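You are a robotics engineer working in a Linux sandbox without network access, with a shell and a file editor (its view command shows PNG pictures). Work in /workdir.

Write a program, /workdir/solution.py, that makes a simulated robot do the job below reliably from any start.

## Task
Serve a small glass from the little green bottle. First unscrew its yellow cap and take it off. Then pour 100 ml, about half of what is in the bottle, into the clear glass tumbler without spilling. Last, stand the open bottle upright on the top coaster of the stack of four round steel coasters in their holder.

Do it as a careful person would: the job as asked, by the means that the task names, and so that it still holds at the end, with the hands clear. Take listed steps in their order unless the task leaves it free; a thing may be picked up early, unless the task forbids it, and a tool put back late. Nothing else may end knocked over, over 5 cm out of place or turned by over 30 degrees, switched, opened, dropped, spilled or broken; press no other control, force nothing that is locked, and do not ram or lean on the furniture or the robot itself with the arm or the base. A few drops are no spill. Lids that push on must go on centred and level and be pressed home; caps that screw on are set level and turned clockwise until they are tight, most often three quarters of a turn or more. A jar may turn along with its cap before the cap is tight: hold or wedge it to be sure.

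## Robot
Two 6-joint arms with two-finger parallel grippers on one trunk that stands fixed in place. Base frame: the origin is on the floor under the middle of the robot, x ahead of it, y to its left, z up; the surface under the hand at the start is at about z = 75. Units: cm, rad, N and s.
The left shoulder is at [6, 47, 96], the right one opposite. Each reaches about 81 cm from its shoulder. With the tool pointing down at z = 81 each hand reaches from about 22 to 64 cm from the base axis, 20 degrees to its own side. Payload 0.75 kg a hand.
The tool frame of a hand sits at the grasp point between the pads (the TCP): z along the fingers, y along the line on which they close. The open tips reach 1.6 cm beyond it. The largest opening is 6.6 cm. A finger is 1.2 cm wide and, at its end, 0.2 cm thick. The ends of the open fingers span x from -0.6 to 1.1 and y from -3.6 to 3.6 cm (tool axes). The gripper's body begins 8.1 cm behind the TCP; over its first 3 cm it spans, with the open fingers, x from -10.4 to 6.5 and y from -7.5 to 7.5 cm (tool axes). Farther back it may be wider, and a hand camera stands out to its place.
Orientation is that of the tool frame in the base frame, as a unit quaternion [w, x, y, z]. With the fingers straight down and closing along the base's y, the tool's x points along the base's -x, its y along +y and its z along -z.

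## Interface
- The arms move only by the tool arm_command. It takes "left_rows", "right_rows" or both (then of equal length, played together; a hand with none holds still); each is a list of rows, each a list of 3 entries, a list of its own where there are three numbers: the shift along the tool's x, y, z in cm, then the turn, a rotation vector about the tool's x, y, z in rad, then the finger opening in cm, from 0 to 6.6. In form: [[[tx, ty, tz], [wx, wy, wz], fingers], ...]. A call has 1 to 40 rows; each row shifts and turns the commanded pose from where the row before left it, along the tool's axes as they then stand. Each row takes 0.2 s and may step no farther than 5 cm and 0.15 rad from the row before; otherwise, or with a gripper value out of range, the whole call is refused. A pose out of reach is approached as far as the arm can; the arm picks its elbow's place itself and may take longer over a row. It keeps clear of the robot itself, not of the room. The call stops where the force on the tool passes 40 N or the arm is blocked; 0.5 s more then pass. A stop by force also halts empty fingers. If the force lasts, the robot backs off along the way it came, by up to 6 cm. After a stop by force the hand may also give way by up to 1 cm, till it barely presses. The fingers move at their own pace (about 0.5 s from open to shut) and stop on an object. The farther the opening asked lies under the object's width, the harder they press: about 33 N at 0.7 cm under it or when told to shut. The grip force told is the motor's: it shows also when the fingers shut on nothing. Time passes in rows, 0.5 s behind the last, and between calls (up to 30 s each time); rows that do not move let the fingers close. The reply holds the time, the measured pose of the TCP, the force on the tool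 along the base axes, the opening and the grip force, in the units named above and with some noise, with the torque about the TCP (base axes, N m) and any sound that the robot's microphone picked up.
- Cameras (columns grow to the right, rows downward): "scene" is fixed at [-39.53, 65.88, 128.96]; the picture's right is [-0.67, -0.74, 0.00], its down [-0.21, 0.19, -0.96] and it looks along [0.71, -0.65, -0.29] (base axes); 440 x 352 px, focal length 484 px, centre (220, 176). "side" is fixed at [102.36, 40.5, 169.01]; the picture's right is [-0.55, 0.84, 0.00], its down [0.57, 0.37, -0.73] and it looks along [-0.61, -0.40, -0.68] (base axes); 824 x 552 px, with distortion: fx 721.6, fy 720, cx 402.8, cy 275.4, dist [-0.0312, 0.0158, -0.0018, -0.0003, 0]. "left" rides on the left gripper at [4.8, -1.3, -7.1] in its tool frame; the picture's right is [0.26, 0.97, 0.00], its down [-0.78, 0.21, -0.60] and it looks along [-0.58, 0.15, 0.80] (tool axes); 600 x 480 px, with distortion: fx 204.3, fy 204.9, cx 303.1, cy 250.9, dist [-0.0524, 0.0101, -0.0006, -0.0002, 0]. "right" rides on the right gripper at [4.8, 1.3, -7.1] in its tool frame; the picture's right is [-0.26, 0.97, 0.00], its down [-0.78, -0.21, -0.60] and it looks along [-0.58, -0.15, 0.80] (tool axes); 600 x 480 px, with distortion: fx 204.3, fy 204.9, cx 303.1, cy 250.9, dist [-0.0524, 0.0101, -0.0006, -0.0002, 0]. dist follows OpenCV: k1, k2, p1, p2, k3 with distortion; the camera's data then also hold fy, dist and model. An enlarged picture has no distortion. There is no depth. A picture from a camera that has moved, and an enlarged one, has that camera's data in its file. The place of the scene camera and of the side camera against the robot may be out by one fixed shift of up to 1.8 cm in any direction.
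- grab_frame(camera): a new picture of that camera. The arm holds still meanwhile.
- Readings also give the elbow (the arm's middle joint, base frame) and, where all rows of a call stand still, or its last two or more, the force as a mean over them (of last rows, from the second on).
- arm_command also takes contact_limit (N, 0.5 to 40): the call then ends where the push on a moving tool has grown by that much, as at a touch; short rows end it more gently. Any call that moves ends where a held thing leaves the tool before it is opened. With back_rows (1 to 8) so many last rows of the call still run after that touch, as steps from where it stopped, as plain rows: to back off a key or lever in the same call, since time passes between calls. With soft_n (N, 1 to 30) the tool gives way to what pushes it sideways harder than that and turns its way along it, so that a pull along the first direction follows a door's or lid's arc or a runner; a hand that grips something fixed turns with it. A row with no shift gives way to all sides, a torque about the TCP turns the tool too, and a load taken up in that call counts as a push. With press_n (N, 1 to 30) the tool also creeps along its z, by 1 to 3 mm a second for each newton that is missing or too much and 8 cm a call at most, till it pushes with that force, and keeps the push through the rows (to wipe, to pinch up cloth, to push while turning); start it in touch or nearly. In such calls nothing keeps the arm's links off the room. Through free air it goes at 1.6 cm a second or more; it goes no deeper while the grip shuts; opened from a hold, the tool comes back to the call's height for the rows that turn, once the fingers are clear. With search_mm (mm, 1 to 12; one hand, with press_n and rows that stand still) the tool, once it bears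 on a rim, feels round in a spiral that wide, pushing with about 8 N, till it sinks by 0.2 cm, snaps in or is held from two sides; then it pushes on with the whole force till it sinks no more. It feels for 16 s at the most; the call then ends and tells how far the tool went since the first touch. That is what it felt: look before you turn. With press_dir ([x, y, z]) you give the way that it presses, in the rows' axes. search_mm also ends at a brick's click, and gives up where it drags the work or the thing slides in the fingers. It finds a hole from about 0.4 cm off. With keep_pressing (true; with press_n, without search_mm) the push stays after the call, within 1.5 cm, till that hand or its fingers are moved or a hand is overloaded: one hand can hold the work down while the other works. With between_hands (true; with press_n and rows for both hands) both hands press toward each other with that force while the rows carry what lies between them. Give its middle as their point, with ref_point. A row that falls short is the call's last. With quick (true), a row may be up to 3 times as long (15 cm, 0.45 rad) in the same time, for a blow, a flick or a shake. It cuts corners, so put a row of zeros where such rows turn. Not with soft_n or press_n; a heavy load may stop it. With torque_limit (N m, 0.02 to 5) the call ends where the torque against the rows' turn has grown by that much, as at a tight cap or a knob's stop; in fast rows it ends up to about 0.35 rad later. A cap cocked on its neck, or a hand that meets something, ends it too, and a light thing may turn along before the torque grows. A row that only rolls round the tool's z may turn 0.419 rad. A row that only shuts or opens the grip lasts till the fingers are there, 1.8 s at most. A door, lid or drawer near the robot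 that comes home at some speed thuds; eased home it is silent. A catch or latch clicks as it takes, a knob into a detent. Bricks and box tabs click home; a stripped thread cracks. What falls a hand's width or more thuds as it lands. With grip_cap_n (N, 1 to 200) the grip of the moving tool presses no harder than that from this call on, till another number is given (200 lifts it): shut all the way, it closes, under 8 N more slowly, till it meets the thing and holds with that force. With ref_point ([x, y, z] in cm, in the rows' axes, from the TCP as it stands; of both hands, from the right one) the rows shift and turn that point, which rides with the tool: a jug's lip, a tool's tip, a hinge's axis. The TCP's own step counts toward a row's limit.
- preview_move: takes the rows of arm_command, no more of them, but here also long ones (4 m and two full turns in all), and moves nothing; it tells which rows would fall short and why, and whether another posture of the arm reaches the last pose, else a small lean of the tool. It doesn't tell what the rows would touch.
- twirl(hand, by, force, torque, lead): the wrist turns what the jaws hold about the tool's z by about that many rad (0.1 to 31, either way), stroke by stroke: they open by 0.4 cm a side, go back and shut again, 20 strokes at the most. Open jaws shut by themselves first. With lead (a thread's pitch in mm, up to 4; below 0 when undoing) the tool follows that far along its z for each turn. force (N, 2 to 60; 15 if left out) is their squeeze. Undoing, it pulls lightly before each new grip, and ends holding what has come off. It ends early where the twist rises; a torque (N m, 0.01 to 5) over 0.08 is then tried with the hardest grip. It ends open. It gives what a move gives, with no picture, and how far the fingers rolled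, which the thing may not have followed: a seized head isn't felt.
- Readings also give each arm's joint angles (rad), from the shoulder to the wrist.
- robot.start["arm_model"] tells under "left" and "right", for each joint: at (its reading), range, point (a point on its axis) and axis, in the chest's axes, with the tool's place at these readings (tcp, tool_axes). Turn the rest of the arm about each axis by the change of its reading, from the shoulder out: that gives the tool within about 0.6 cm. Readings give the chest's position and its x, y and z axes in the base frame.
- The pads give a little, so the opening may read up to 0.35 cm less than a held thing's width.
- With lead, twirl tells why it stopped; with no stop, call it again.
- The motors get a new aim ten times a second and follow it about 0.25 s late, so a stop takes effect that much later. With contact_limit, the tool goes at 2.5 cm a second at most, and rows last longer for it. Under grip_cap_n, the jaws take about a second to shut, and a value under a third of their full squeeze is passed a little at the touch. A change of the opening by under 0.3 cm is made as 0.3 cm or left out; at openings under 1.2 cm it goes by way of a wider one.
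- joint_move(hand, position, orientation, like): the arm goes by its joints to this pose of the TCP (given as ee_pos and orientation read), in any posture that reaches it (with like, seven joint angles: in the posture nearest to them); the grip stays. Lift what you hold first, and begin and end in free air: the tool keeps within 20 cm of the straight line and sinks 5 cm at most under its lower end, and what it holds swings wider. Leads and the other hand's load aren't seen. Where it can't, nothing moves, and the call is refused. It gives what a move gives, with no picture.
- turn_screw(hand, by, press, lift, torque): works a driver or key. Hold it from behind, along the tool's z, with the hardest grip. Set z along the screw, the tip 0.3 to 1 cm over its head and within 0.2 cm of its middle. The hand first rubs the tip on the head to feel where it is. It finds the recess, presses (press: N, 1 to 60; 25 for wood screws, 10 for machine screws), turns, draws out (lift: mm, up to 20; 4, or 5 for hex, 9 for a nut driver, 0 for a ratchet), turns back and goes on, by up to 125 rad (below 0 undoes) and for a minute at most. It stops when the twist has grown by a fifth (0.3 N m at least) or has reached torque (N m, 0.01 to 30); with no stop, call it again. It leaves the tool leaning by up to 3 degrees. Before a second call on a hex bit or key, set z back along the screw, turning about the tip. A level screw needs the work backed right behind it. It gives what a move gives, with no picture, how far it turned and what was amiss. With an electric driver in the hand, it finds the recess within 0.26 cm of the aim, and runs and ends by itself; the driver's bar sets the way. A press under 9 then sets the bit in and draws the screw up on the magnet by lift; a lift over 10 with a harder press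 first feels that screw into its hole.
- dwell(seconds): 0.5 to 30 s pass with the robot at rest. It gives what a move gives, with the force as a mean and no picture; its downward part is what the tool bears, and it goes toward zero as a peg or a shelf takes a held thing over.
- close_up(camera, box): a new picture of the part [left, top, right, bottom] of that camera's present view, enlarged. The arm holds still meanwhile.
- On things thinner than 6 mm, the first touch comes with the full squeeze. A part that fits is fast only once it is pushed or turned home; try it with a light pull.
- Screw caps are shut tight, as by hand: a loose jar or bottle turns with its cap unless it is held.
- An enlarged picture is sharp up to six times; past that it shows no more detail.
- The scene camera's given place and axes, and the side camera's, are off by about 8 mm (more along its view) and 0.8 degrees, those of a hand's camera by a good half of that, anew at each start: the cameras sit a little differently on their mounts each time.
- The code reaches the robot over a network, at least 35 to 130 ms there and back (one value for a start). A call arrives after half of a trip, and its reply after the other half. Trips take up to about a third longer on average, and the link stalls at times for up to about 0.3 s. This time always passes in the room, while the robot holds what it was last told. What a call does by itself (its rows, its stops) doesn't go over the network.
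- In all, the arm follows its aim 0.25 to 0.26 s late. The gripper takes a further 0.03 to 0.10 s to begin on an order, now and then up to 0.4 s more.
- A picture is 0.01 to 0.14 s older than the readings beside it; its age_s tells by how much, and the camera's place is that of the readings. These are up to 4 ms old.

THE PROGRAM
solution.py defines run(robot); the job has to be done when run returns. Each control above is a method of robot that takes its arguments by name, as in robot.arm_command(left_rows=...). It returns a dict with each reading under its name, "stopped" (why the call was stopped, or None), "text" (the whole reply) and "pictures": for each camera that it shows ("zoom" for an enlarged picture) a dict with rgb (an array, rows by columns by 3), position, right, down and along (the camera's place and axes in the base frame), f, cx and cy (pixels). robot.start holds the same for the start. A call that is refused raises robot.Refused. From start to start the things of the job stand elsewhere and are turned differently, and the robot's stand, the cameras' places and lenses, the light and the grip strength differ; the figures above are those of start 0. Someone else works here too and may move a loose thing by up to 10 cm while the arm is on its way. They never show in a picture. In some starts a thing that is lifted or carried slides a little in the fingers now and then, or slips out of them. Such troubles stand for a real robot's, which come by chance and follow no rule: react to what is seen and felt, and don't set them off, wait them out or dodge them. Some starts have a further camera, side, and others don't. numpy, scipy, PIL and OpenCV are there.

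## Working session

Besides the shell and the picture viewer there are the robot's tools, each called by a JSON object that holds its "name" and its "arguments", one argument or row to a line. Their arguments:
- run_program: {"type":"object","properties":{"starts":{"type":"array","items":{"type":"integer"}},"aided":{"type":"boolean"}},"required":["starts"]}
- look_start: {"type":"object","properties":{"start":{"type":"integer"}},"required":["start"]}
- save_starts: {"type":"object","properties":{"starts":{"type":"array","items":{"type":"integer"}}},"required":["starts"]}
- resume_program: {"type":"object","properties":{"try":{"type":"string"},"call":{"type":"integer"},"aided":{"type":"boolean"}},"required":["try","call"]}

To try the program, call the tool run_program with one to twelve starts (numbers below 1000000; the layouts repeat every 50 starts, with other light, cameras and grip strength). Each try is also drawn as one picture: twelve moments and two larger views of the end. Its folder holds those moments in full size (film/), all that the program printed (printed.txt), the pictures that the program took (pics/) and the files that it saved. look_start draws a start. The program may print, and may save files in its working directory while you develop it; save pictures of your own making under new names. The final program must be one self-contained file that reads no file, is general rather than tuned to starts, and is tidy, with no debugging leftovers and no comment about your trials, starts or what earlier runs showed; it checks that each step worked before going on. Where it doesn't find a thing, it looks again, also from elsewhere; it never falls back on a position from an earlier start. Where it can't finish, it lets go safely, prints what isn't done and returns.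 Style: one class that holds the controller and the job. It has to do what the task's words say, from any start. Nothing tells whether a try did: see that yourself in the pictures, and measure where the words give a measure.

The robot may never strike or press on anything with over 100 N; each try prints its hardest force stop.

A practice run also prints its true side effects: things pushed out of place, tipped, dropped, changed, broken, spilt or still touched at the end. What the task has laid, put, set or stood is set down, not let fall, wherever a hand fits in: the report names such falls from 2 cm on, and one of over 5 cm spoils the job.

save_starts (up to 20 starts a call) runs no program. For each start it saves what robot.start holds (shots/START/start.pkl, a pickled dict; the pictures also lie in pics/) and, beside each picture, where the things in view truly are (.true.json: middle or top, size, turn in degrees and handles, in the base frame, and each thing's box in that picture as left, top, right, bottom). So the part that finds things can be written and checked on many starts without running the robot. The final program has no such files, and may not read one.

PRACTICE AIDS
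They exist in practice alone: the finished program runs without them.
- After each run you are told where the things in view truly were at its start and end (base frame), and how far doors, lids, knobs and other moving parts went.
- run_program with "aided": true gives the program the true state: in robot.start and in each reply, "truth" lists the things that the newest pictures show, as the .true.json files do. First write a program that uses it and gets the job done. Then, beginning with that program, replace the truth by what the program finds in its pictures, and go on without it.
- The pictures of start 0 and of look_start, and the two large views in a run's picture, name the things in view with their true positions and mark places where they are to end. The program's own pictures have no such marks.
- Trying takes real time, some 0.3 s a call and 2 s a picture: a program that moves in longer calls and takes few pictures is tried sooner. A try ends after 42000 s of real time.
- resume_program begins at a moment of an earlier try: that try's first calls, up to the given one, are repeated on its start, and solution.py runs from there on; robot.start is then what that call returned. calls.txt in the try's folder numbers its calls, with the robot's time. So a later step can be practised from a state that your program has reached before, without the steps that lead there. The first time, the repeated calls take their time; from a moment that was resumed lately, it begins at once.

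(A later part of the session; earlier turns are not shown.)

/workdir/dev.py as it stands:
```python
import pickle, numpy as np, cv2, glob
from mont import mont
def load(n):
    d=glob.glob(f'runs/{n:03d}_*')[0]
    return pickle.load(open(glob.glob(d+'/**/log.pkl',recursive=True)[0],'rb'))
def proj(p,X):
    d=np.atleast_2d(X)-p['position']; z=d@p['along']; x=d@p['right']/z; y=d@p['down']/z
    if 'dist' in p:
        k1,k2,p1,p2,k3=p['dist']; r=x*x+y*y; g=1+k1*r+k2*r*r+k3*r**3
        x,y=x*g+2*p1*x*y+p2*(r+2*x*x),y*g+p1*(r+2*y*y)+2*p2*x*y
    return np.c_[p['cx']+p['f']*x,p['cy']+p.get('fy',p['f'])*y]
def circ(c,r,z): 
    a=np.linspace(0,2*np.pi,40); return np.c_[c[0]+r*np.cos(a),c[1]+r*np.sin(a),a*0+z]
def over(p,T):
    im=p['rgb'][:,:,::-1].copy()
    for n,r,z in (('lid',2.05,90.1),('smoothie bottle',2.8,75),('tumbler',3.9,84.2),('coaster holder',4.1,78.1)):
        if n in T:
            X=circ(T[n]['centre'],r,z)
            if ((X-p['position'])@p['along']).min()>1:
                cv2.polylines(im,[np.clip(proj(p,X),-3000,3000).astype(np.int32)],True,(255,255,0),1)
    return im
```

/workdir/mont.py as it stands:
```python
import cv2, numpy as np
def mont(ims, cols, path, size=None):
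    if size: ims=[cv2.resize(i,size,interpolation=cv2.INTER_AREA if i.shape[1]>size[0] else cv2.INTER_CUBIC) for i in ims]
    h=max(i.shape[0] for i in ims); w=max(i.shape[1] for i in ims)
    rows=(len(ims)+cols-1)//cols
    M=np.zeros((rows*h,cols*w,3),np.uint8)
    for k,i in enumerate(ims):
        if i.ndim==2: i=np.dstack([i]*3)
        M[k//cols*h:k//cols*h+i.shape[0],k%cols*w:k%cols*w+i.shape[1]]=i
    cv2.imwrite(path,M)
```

View /workdir/v/h.png

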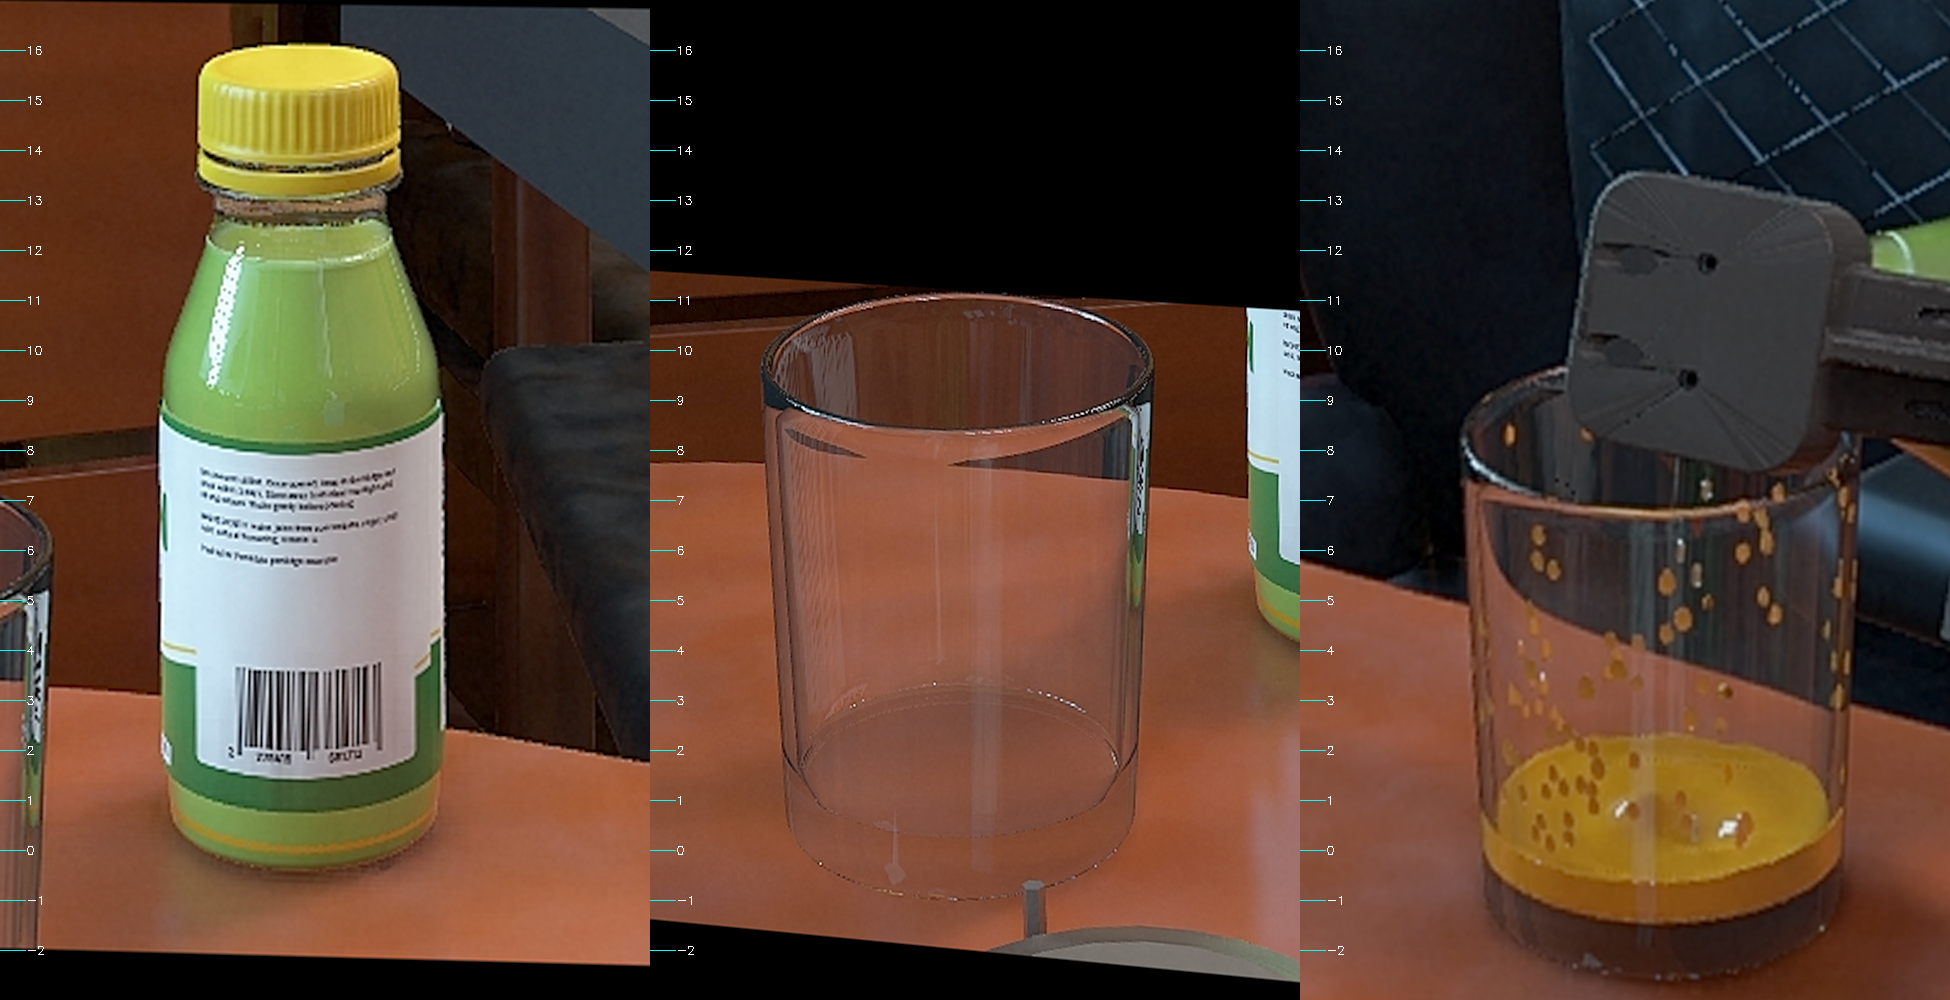

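```bash
cd /workdir
mkdir -p src; cat > src/00_head.py <<'E'
"""Uncaps the green bottle, pours 100 ml into the tumbler and stands the bottle on the coasters.

The left hand holds the bottle from the side. The right hand unscrews the cap and then serves as
the eye. The hands' true angles are several degrees from their readings, so every fine move rests
on shapes fitted to the hand cameras' pictures, compared within one picture. Units: cm, rad, s.
"""
from types import SimpleNamespace as Record

import cv2
import numpy as np
from scipy.spatial.transform import Rotation

deg = np.radians
UP = np.array([0.0, 0.0, 1.0])
TABLE_Z = 75.0
SERVING_ML = 100.0

# Shapes of revolution. profile: (height, radius, colour of the stretch above), circles: further
# edges as (height, radius, thickness).
BODY = [(0.0, 2.2, "green"), (0.25, 2.5, "green"), (0.7, 2.66, "green"), (1.45, 2.78, None),
        (8.45, 2.78, "green"), (9.1, 2.69, "green"), (10.0, 2.47, "green"), (11.0, 2.13, "green"),
        (11.8, 1.83, "clear"), (12.4, 1.7, "clear"), (12.9, 1.72, "clear"), (13.05, 1.99, "yellow")]
CAPPED = Record(profile=BODY + [(14.85, 1.99, "yellow"), (15.1, 1.75, "yellow")],
                circles=[(1.45, 2.78, 0), (8.45, 2.78, 0)], opaque=True)
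UNCAPPED = Record(profile=BODY + [(13.45, 1.99, "clear"), (13.5, 1.75, None), (14.8, 1.72, None)],
                  circles=[(1.45, 2.78, 0), (8.45, 2.78, 0)], opaque=True)
TUMBLER = Record(profile=[(0.0, 3.35, None), (0.15, 3.47, None), (9.0, 3.9, "clear")],
                 circles=[(9.05, 3.76, 0.15), (1.2, 3.2, 0)], opaque=False)
COASTERS = Record(profile=[(0.0, 4.85, None), (0.3, 4.85, "clear"), (0.31, 4.1, None), (3.1, 4.1, "clear")],
                  circles=[(3.1, 4.1, 0), (3.1, 3.4, 0)], opaque=True)
COLOUR_STEP = {"green": (0.0, 1.0, 0.5), "yellow": (0.2, 0.3, 0.9), None: (0.0, 0.0, 0.0)}


def unit(v):
    v = np.asarray(v, float)
    return v / np.maximum(np.linalg.norm(v, axis=-1, keepdims=True), 1e-9)


def flat(v):
    return np.array([v[0], v[1], 0.0])


def heading(v):
    return np.arctan2(v[1], v[0])


def along(yaw):
    return np.array([np.cos(yaw), np.sin(yaw), 0.0])


def angle(a, b):
    return np.arccos(np.clip(unit(a) @ unit(b), -1, 1))


def rot(vector):
    return Rotation.from_rotvec(np.asarray(vector, float)).as_matrix()


def rotvec(matrix):
    return Rotation.from_matrix(matrix).as_rotvec()


def turn_onto(a, b):
    """The least rotation that takes direction a to direction b."""
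    return rot(unit(np.cross(a, b)) * angle(a, b))


def tool_frame(yaw, pitch):
    """Tool axes with the fingers pointing along yaw and pitched down, the camera underneath."""
    z = along(yaw) * np.cos(pitch) - UP * np.sin(pitch)
    y = along(yaw + np.pi / 2)
    return np.column_stack([np.cross(y, z), y, z])


E
cat > src/10_vision.py <<'E'
def project(pic, points):
    """Pixels of base-frame points in a picture."""
    d = np.asarray(points, float) - pic["position"]
    depth = np.maximum(d @ pic["along"], 0.5)
    x, y = d @ pic["right"] / depth, d @ pic["down"] / depth
    if "dist" in pic:
        k1, k2, p1, p2, k3 = pic["dist"]
        r = np.minimum(x * x + y * y, 5.0)
        gain = 1 + k1 * r + k2 * r ** 2 + k3 * r ** 3
        x, y = (x * gain + 2 * p1 * x * y + p2 * (r + 2 * x * x),
                y * gain + 2 * p2 * x * y + p1 * (r + 2 * y * y))
    return np.stack([pic["cx"] - 0.5 + pic["f"] * x, pic["cy"] - 0.5 + pic.get("fy", pic["f"]) * y], -1)


def sight_line(pic, pixel):
    """The direction in which a pixel looks."""
    lens = np.array([[pic["f"], 0, pic["cx"] - 0.5], [0, pic.get("fy", pic["f"]), pic["cy"] - 0.5], [0, 0, 1]])
    x, y = cv2.undistortPoints(np.array([[pixel]], float), lens, np.array(pic.get("dist", [0.0] * 5))).ravel()
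    return unit(pic["along"] + x * pic["right"] + y * pic["down"])


def in_picture(pic, pixels, margin=2):
    height, width = pic["rgb"].shape[:2]
    return ((pixels > margin) & (pixels < np.array([width, height]) - 1 - margin)).all(-1)


def colours(pic):
    """Per pixel: brightness, green over red and green over blue, as logarithms."""
    if "colours" not in pic:
        r, g, b = cv2.split(np.log(cv2.GaussianBlur(pic["rgb"].astype(np.float32), (0, 0), 0.8) + 10))
        pic["colours"] = cv2.merge([(r + g + b) * 0.25, g - r, g - b])
    return pic["colours"]


def sample(image, pixels):
    pixels = pixels.astype(np.float32)
    return cv2.remap(image, pixels[..., 0], pixels[..., 1], cv2.INTER_LINEAR, borderMode=cv2.BORDER_REPLICATE)


def outline(shape, foot, axis, eye, spacing=0.3):
    """Points of the shape's visible edges, their outward normals and the colour step expected."""
    heights, radii = np.array([row[:2] for row in shape.profile]).T
    eye_z = (eye - foot) @ axis
    towards = eye - foot - eye_z * axis
    eye_r = np.linalg.norm(towards)
    basis = np.array([unit(towards), np.cross(axis, unit(towards)), axis])
    slopes = np.r_[-np.pi / 2, np.arctan2(-np.diff(radii), np.diff(heights)), np.pi / 2]
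    parts = []

    def add(z, r, t, lean, colour, shift=0.0):
        z, r, t, lean = np.broadcast_arrays(z, r, t, lean)
        normal = np.c_[np.cos(t) * np.cos(lean), np.sin(t) * np.cos(lean), np.sin(lean)]
        point = np.c_[r * np.cos(t), r * np.sin(t), z] + shift * normal
        parts.append(np.c_[point, normal, np.tile(COLOUR_STEP[colour], (len(t), 1))])

    def circle(z, r):
        t = np.linspace(-np.pi, np.pi, int(2 * np.pi * r / spacing), endpoint=False)
        return t, np.arctan((r - eye_r * np.cos(t)) / (eye_z - z + 1e-9))

    for k, (z, r, colour) in enumerate(shape.profile):
        if colour == "clear":
            continue
        t, lean = circle(z, r)
        on_corner = (lean > slopes[k]) & (lean < slopes[k + 1])
        add(z, r, t[on_corner], lean[on_corner], colour)
        if k + 1 < len(heights):
            steps = max(1, round((heights[k + 1] - z) / spacing))
            zs = z + (np.arange(steps) + 0.5) / steps * (heights[k + 1] - z)
            rs = np.interp(zs, heights, radii)
            cosine = (rs + np.tan(slopes[k + 1]) * (zs - eye_z)) / eye_r
            seen = np.abs(cosine) < 1
            for side in (-1, 1):
                add(zs[seen], rs[seen], side * np.arccos(cosine[seen]), slopes[k + 1], colour)
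    for z, r, thickness in shape.circles:
        t, lean = circle(z, r)
        for shift in {-thickness, thickness}:
            add(z, r, t, lean, None, shift)
    edges = np.vstack(parts)
    if shape.opaque:
        way = unit(np.array([eye_r, 0, eye_z]) - edges[:, :3])
        ray = edges[:, None, :3] + way[:, None] * np.linspace(0.3, 14, 50)[:, None]
        inside = np.hypot(ray[..., 0], ray[..., 1]) < np.interp(ray[..., 2], heights, radii, 0, 0) - 0.03
        edges = edges[~inside.any(1)]
    return foot + edges[:, :3] @ basis, edges[:, 3:6] @ basis, edges[:, 6:]


def edge_candidates(pic, points, normals, steps, reach):
    """For each point the clearest edges along its normal: offsets (cm) and strengths (0 to 1)."""
    pixels = project(pic, points)
    shifts = [project(pic, points + 0.05 * v) - pixels for v in (normals, np.cross(normals, unit(points - pic["position"])))]
    tangent = unit(shifts[1])
    across = (shifts[0] - tangent * (shifts[0] * tangent).sum(1, keepdims=True)) / 0.05
    per_cm = np.linalg.norm(across, axis=1)
    span = int(np.clip(reach * np.median(per_cm), 4, 70))
    line = pixels[:, None] + np.arange(-span, span + 1)[:, None] * unit(across)[:, None]
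    values = np.mean([sample(colours(pic), line + k * tangent[:, None]) for k in (-2, -1, 0, 1, 2)], 0)
    step = values[:, :-2] - values[:, 2:]
    coloured = steps.any(1)[:, None]
    strength = np.linalg.norm(step, axis=2) * np.where(coloured, 0.35, 1.0)
    strength += np.maximum(0, (step * steps[:, None]).sum(2))
    before, middle, after = strength[:, :-2], strength[:, 1:-1], strength[:, 2:]
    peak = (middle > before) & (middle >= after) & in_picture(pic, line[:, 2:-2])
    place = np.arange(2 - span, span - 1) + (after - before) / (2 * np.maximum(2 * middle - before - after, 1e-6))
    best = np.argsort(-middle * peak, axis=1)[:, :6]
    height = np.take_along_axis(middle * peak, best, 1) ** 2
    offsets = np.clip(np.take_along_axis(place, best, 1), -span, span) / per_cm[:, None]
    return offsets, height / (height + 0.1 ** 2), per_cm


def best_match(jacobian, offsets, strengths, coarse, fine, starts):
    """The parameters (unit normal a priori) that lay most points on edges, and the points' merits."""
    count = jacobian.shape[1]
    x = np.random.default_rng(0).normal(size=(starts, count))
    x[0] = 0
    widths = np.repeat(np.geomspace(coarse, fine, 7), 2)
    for width in widths:
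        miss = offsets - (x @ jacobian.T)[..., None]
        merit = strengths * np.exp(-0.5 * (miss / width) ** 2)
        weight = merit / (merit.sum(2, keepdims=True) + 0.4) / (3 * width) ** 2
        system = (jacobian.T * weight.sum(2)[:, None]) @ jacobian + np.eye(count)
        x += np.linalg.solve(system, ((weight * miss).sum(2) @ jacobian - x)[..., None])[..., 0]
    merit = (strengths * np.exp(-0.5 * ((offsets - (x @ jacobian.T)[..., None]) / fine) ** 2)).max(2)
    winner = np.argmax(merit.sum(1) - 0.5 * (x ** 2).sum(1))
    return x[winner], merit[winner]


def fit_shape(pic, shape, foot, axis, slack=0.7, lean=deg(5)):
    """Fits a shape's foot and axis to a picture, starting within about slack and lean of them."""
    half = shape.profile[-1][0] / 2
    middle, quality = foot + half * axis, 0.0
    for scale, starts in ((1.0, 80), (0.5, 30), (0.25, 1)):
        points, normals, steps = outline(shape, middle - half * axis, axis, pic["position"])
        seen = in_picture(pic, project(pic, points))
        if seen.mean() < 0.5:
            return Record(foot=foot, axis=axis, quality=0.0, eye=pic["position"])
        points, normals, steps = points[seen], normals[seen], steps[seen]
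        view = middle - pic["position"]
        deep = max(0.05 * np.linalg.norm(view), slack)
        shifts = scale * (slack * np.eye(3) + (deep - slack) * np.outer(unit(view), unit(view)))
        turns = scale * lean * turn_onto(UP, axis)[:, :2]
        jacobian = np.c_[normals @ shifts, np.cross(points - middle, normals) @ turns]
        offsets, strengths, per_cm = edge_candidates(pic, points, normals, steps, scale * 2.5 * slack)
        fine = max(0.04, 0.8 / np.median(per_cm))
        x, merit = best_match(jacobian, offsets, strengths, max(fine, 0.4 * scale * slack), fine, starts)
        middle, axis = middle + shifts @ x[:3], rot(turns @ x[3:]) @ axis
        quality = merit.mean() * min(1.0, seen.mean() / 0.8)
    return Record(foot=middle - half * axis, axis=axis, quality=quality, eye=pic["position"])


E
cat > vt.py <<'E'
from dev import *
import time
for f in sorted(glob.glob('src/[01]*.py')): exec(open(f).read())
np.set_printoptions(suppress=True,linewidth=200,precision=2)
def draw(pic,shape,fit,im=None,col=(255,255,0)):
    if im is None: im=(255*(pic['rgb'][:,:,::-1]/255)**0.75).astype(np.uint8).copy()
    P,N,S=outline(shape,fit.foot,fit.axis,pic['position'])
    for u,v in project(pic,P):
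        if 0<=u<im.shape[1]-1 and 0<=v<im.shape[0]-1: im[int(round(v)),int(round(u))]=col; im[int(v),int(u)]=col
    return im
def jpic(path):
    import json
    p=json.load(open(path+'.json')); p={k:(np.array(v) if isinstance(v,list) else v) for k,v in p.items()}; p['rgb']=cv2.imread(path+'.png')[:,:,::-1].copy(); return p
def allpics(n):
    L=load(n); return [(i,k,p) for i,e in enumerate(L) if i>0 for k,p in e['r']['pictures'].items()]
E
python3 - <<'E'
from vt import *
P6=allpics(6); P9=allpics(9)
cases=[(jpic('runs/004_start4/pics/001_zoom'),CAPPED,[35.6,-3.4,75]),(jpic('runs/004_start4/pics/002_zoom'),TUMBLER,[46.5,4.4,75]),(jpic('runs/004_start4/pics/003_zoom'),COASTERS,[46,19,75]),
(P6[6][2],CAPPED,[38.5,0.8,75]),(P6[15][2],CAPPED,[33.2,-0.7,75]),(P6[8][2],COASTERS,[46,19,75]),(P6[1][2],TUMBLER,[59.4,-6.1,75]),(P9[32][2],TUMBLER,[60.1,-6.4,75]),(P6[13][2],CAPPED,[33.2,-.7,75])]
ims=[]
for p,s,c in cases:
    t=time.time(); f=fit_shape(p,s,np.array(c,float),UP,1.2); print(round(time.time()-t,2),f.foot-c,f.axis,round(f.quality,2)); ims.append(cv2.resize(draw(p,s,f),(600,480),interpolation=cv2.INTER_CUBIC) if p['rgb'].shape[1]!=600 else draw(p,s,f))
mont(ims,3,'v/h.png')
E
```

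```text
0.08 [0.64 0.69 0.98] [0.02 0.05 1.  ] 0.69
0.08 [ 0.17 -0.59  0.34] [ 0.01 -0.    1.  ] 0.47
0.06 [-0.41 -2.8  -0.72] [0.02 0.02 1.  ] 0.4
0.06 [0.43 0.12 0.72] [-0.01  0.03  1.  ] 0.53
0.06 [0.86 0.56 0.6 ] [-0.02 -0.04  1.  ] 0.81
0.06 [-1.32  0.2  -0.13] [ 0.01 -0.01  1.  ] 0.48
0.07 [-0.18  1.39  1.56] [-0.01  0.01  1.  ] 0.52
0.07 [ 0.26  0.44 -1.73] [-0.05 -0.01  1.  ] 0.45
0.05 [0.53 0.09 0.6 ] [-0.  0.  1.] 0.62
```

View /workdir/v/h.png

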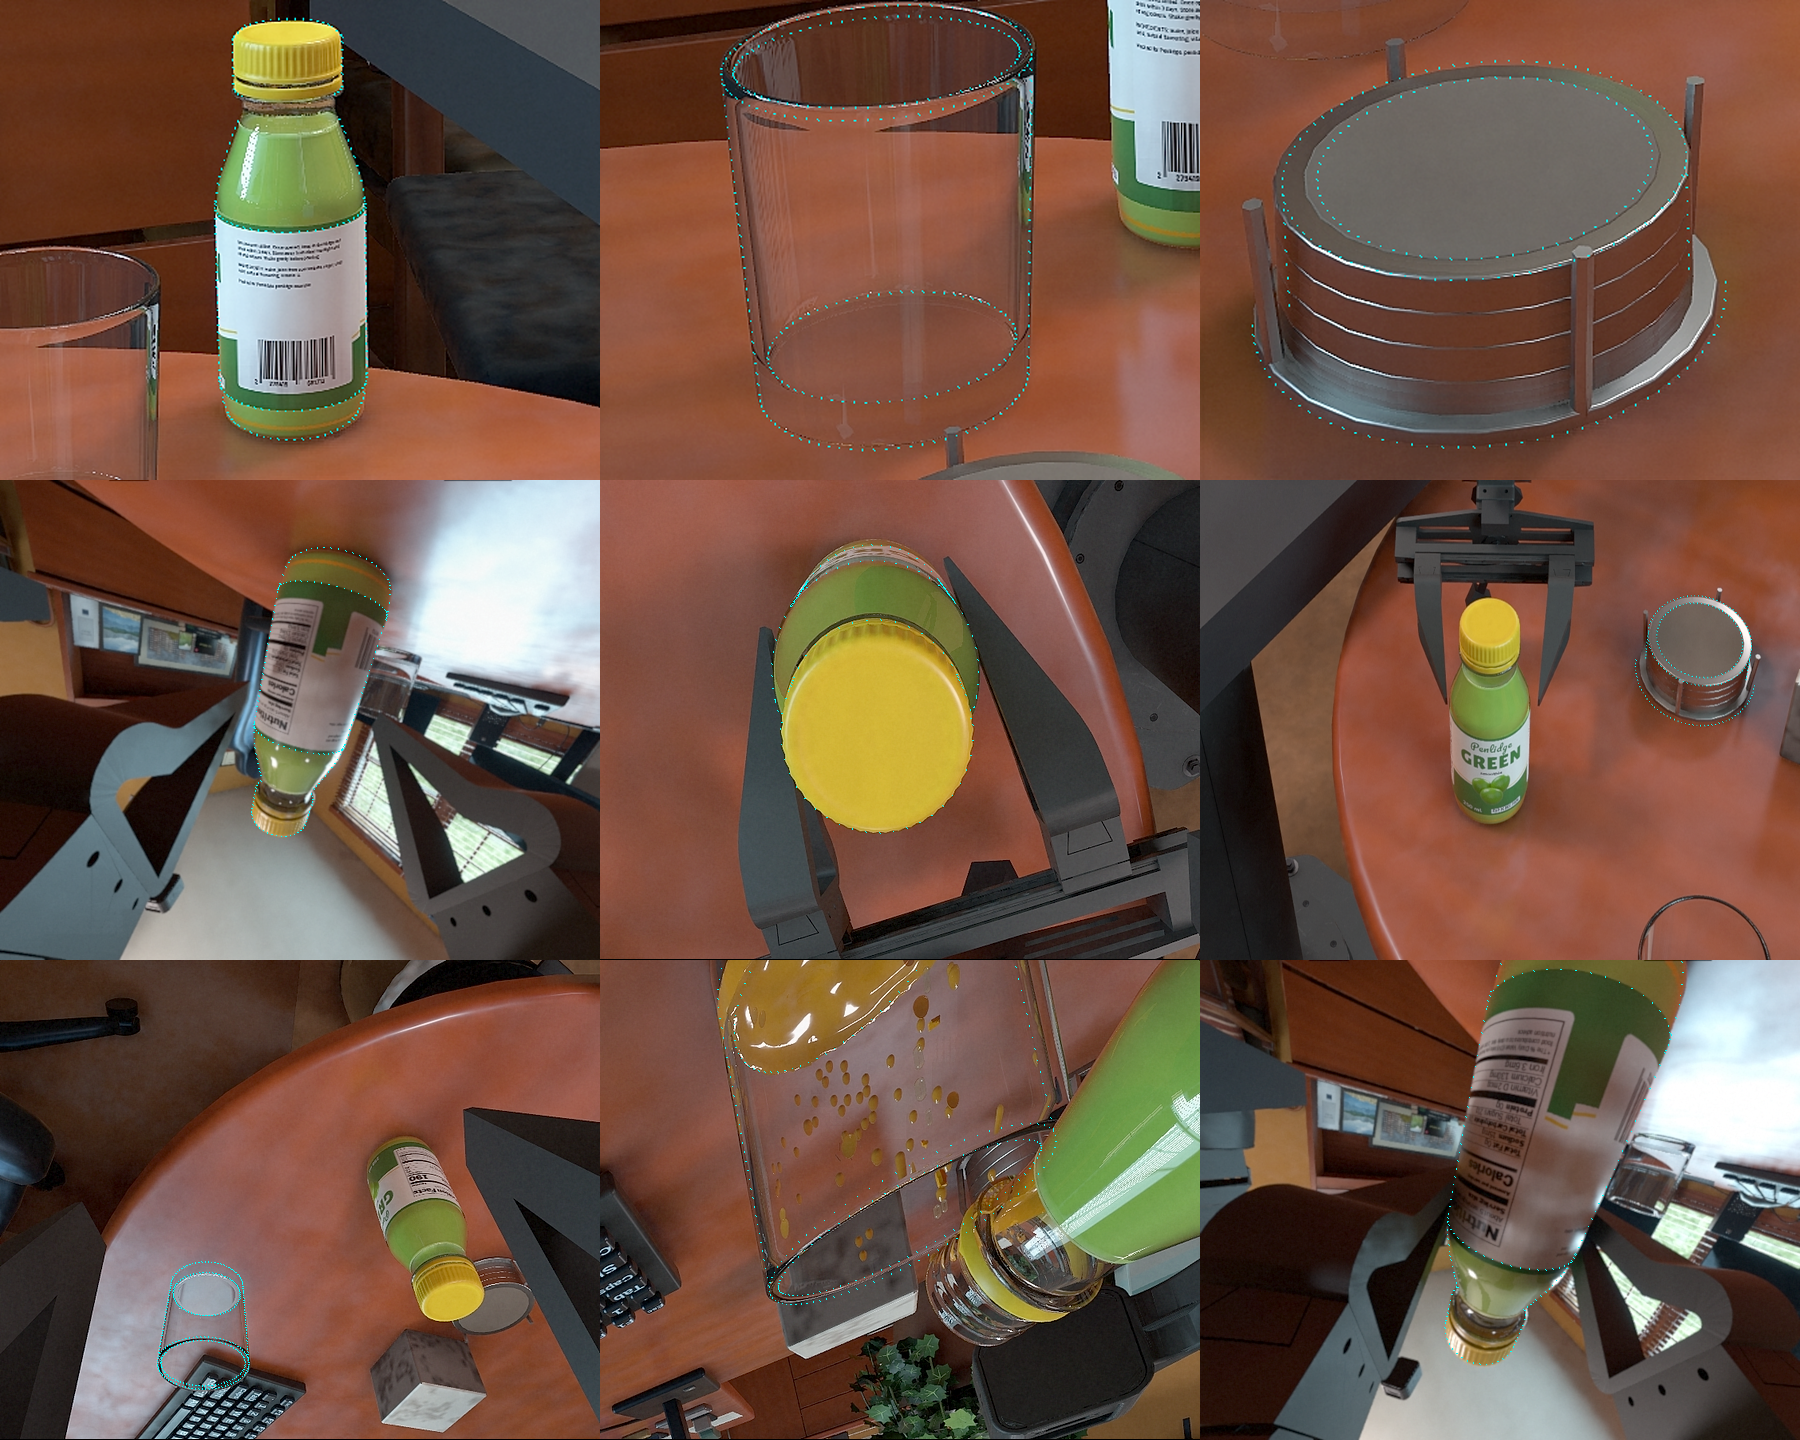

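```bash
cd /workdir && ls && cat src/00_head.py
```

```text
base.py
dev.py
exp.py
mont.py
pics
pics.py
runs
shots
solution.py
src
start0
tab.py
v
vt.py
"""Uncaps the green bottle, pours 100 ml into the tumbler and stands the bottle on the coasters.

The left hand holds the bottle from the side. The right hand unscrews the cap and then serves as
the eye. The hands' true angles are several degrees from their readings, so every fine move rests
on shapes fitted to the hand cameras' pictures, compared within one picture. Units: cm, rad, s.
"""
from types import SimpleNamespace as Record

import cv2
import numpy as np
from scipy.spatial.transform import Rotation

deg = np.radians
UP = np.array([0.0, 0.0, 1.0])
TABLE_Z = 75.0
SERVING_ML = 100.0

# Shapes of revolution. profile: (height, radius, colour of the stretch above), circles: further
# edges as (height, radius, thickness).
BODY = [(0.0, 2.2, "green"), (0.25, 2.5, "green"), (0.7, 2.66, "green"), (1.45, 2.78, None),
        (8.45, 2.78, "green"), (9.1, 2.69, "green"), (10.0, 2.47, "green"), (11.0, 2.13, "green"),
        (11.8, 1.83, "clear"), (12.4, 1.7, "clear"), (12.9, 1.72, "clear"), (13.05, 1.99, "yellow")]
CAPPED = Record(profile=BODY + [(14.85, 1.99, "yellow"), (15.1, 1.75, "yellow")],
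                circles=[(1.45, 2.78, 0), (8.45, 2.78, 0)], opaque=True)
UNCAPPED = Record(profile=BODY + [(13.45, 1.99, "clear"), (13.5, 1.75, None), (14.8, 1.72, None)],
                  circles=[(1.45, 2.78, 0), (8.45, 2.78, 0)], opaque=True)
TUMBLER = Record(profile=[(0.0, 3.35, None), (0.15, 3.47, None), (9.0, 3.9, "clear")],
                 circles=[(9.05, 3.76, 0.15), (1.2, 3.2, 0)], opaque=False)
COASTERS = Record(profile=[(0.0, 4.85, None), (0.3, 4.85, "clear"), (0.31, 4.1, None), (3.1, 4.1, "clear")],
                  circles=[(3.1, 4.1, 0), (3.1, 3.4, 0)], opaque=True)
COLOUR_STEP = {"green": (0.0, 1.0, 0.5), "yellow": (0.2, 0.3, 0.9), None: (0.0, 0.0, 0.0)}


def unit(v):
    v = np.asarray(v, float)
    return v / np.maximum(np.linalg.norm(v, axis=-1, keepdims=True), 1e-9)


def flat(v):
    return np.array([v[0], v[1], 0.0])


def heading(v):
    return np.arctan2(v[1], v[0])


def along(yaw):
    return np.array([np.cos(yaw), np.sin(yaw), 0.0])


def angle(a, b):
    return np.arccos(np.clip(unit(a) @ unit(b), -1, 1))


def rot(vector):
    return Rotation.from_rotvec(np.asarray(vector, float)).as_matrix()


def rotvec(matrix):
    return Rotation.from_matrix(matrix).as_rotvec()


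def turn_onto(a, b):
    """The least rotation that takes direction a to direction b."""
    return rot(unit(np.cross(a, b)) * angle(a, b))


def tool_frame(yaw, pitch):
    """Tool axes with the fingers pointing along yaw and pitched down, the camera underneath."""
    z = along(yaw) * np.cos(pitch) - UP * np.sin(pitch)
    y = along(yaw + np.pi / 2)
    return np.column_stack([np.cross(y, z), y, z])
```

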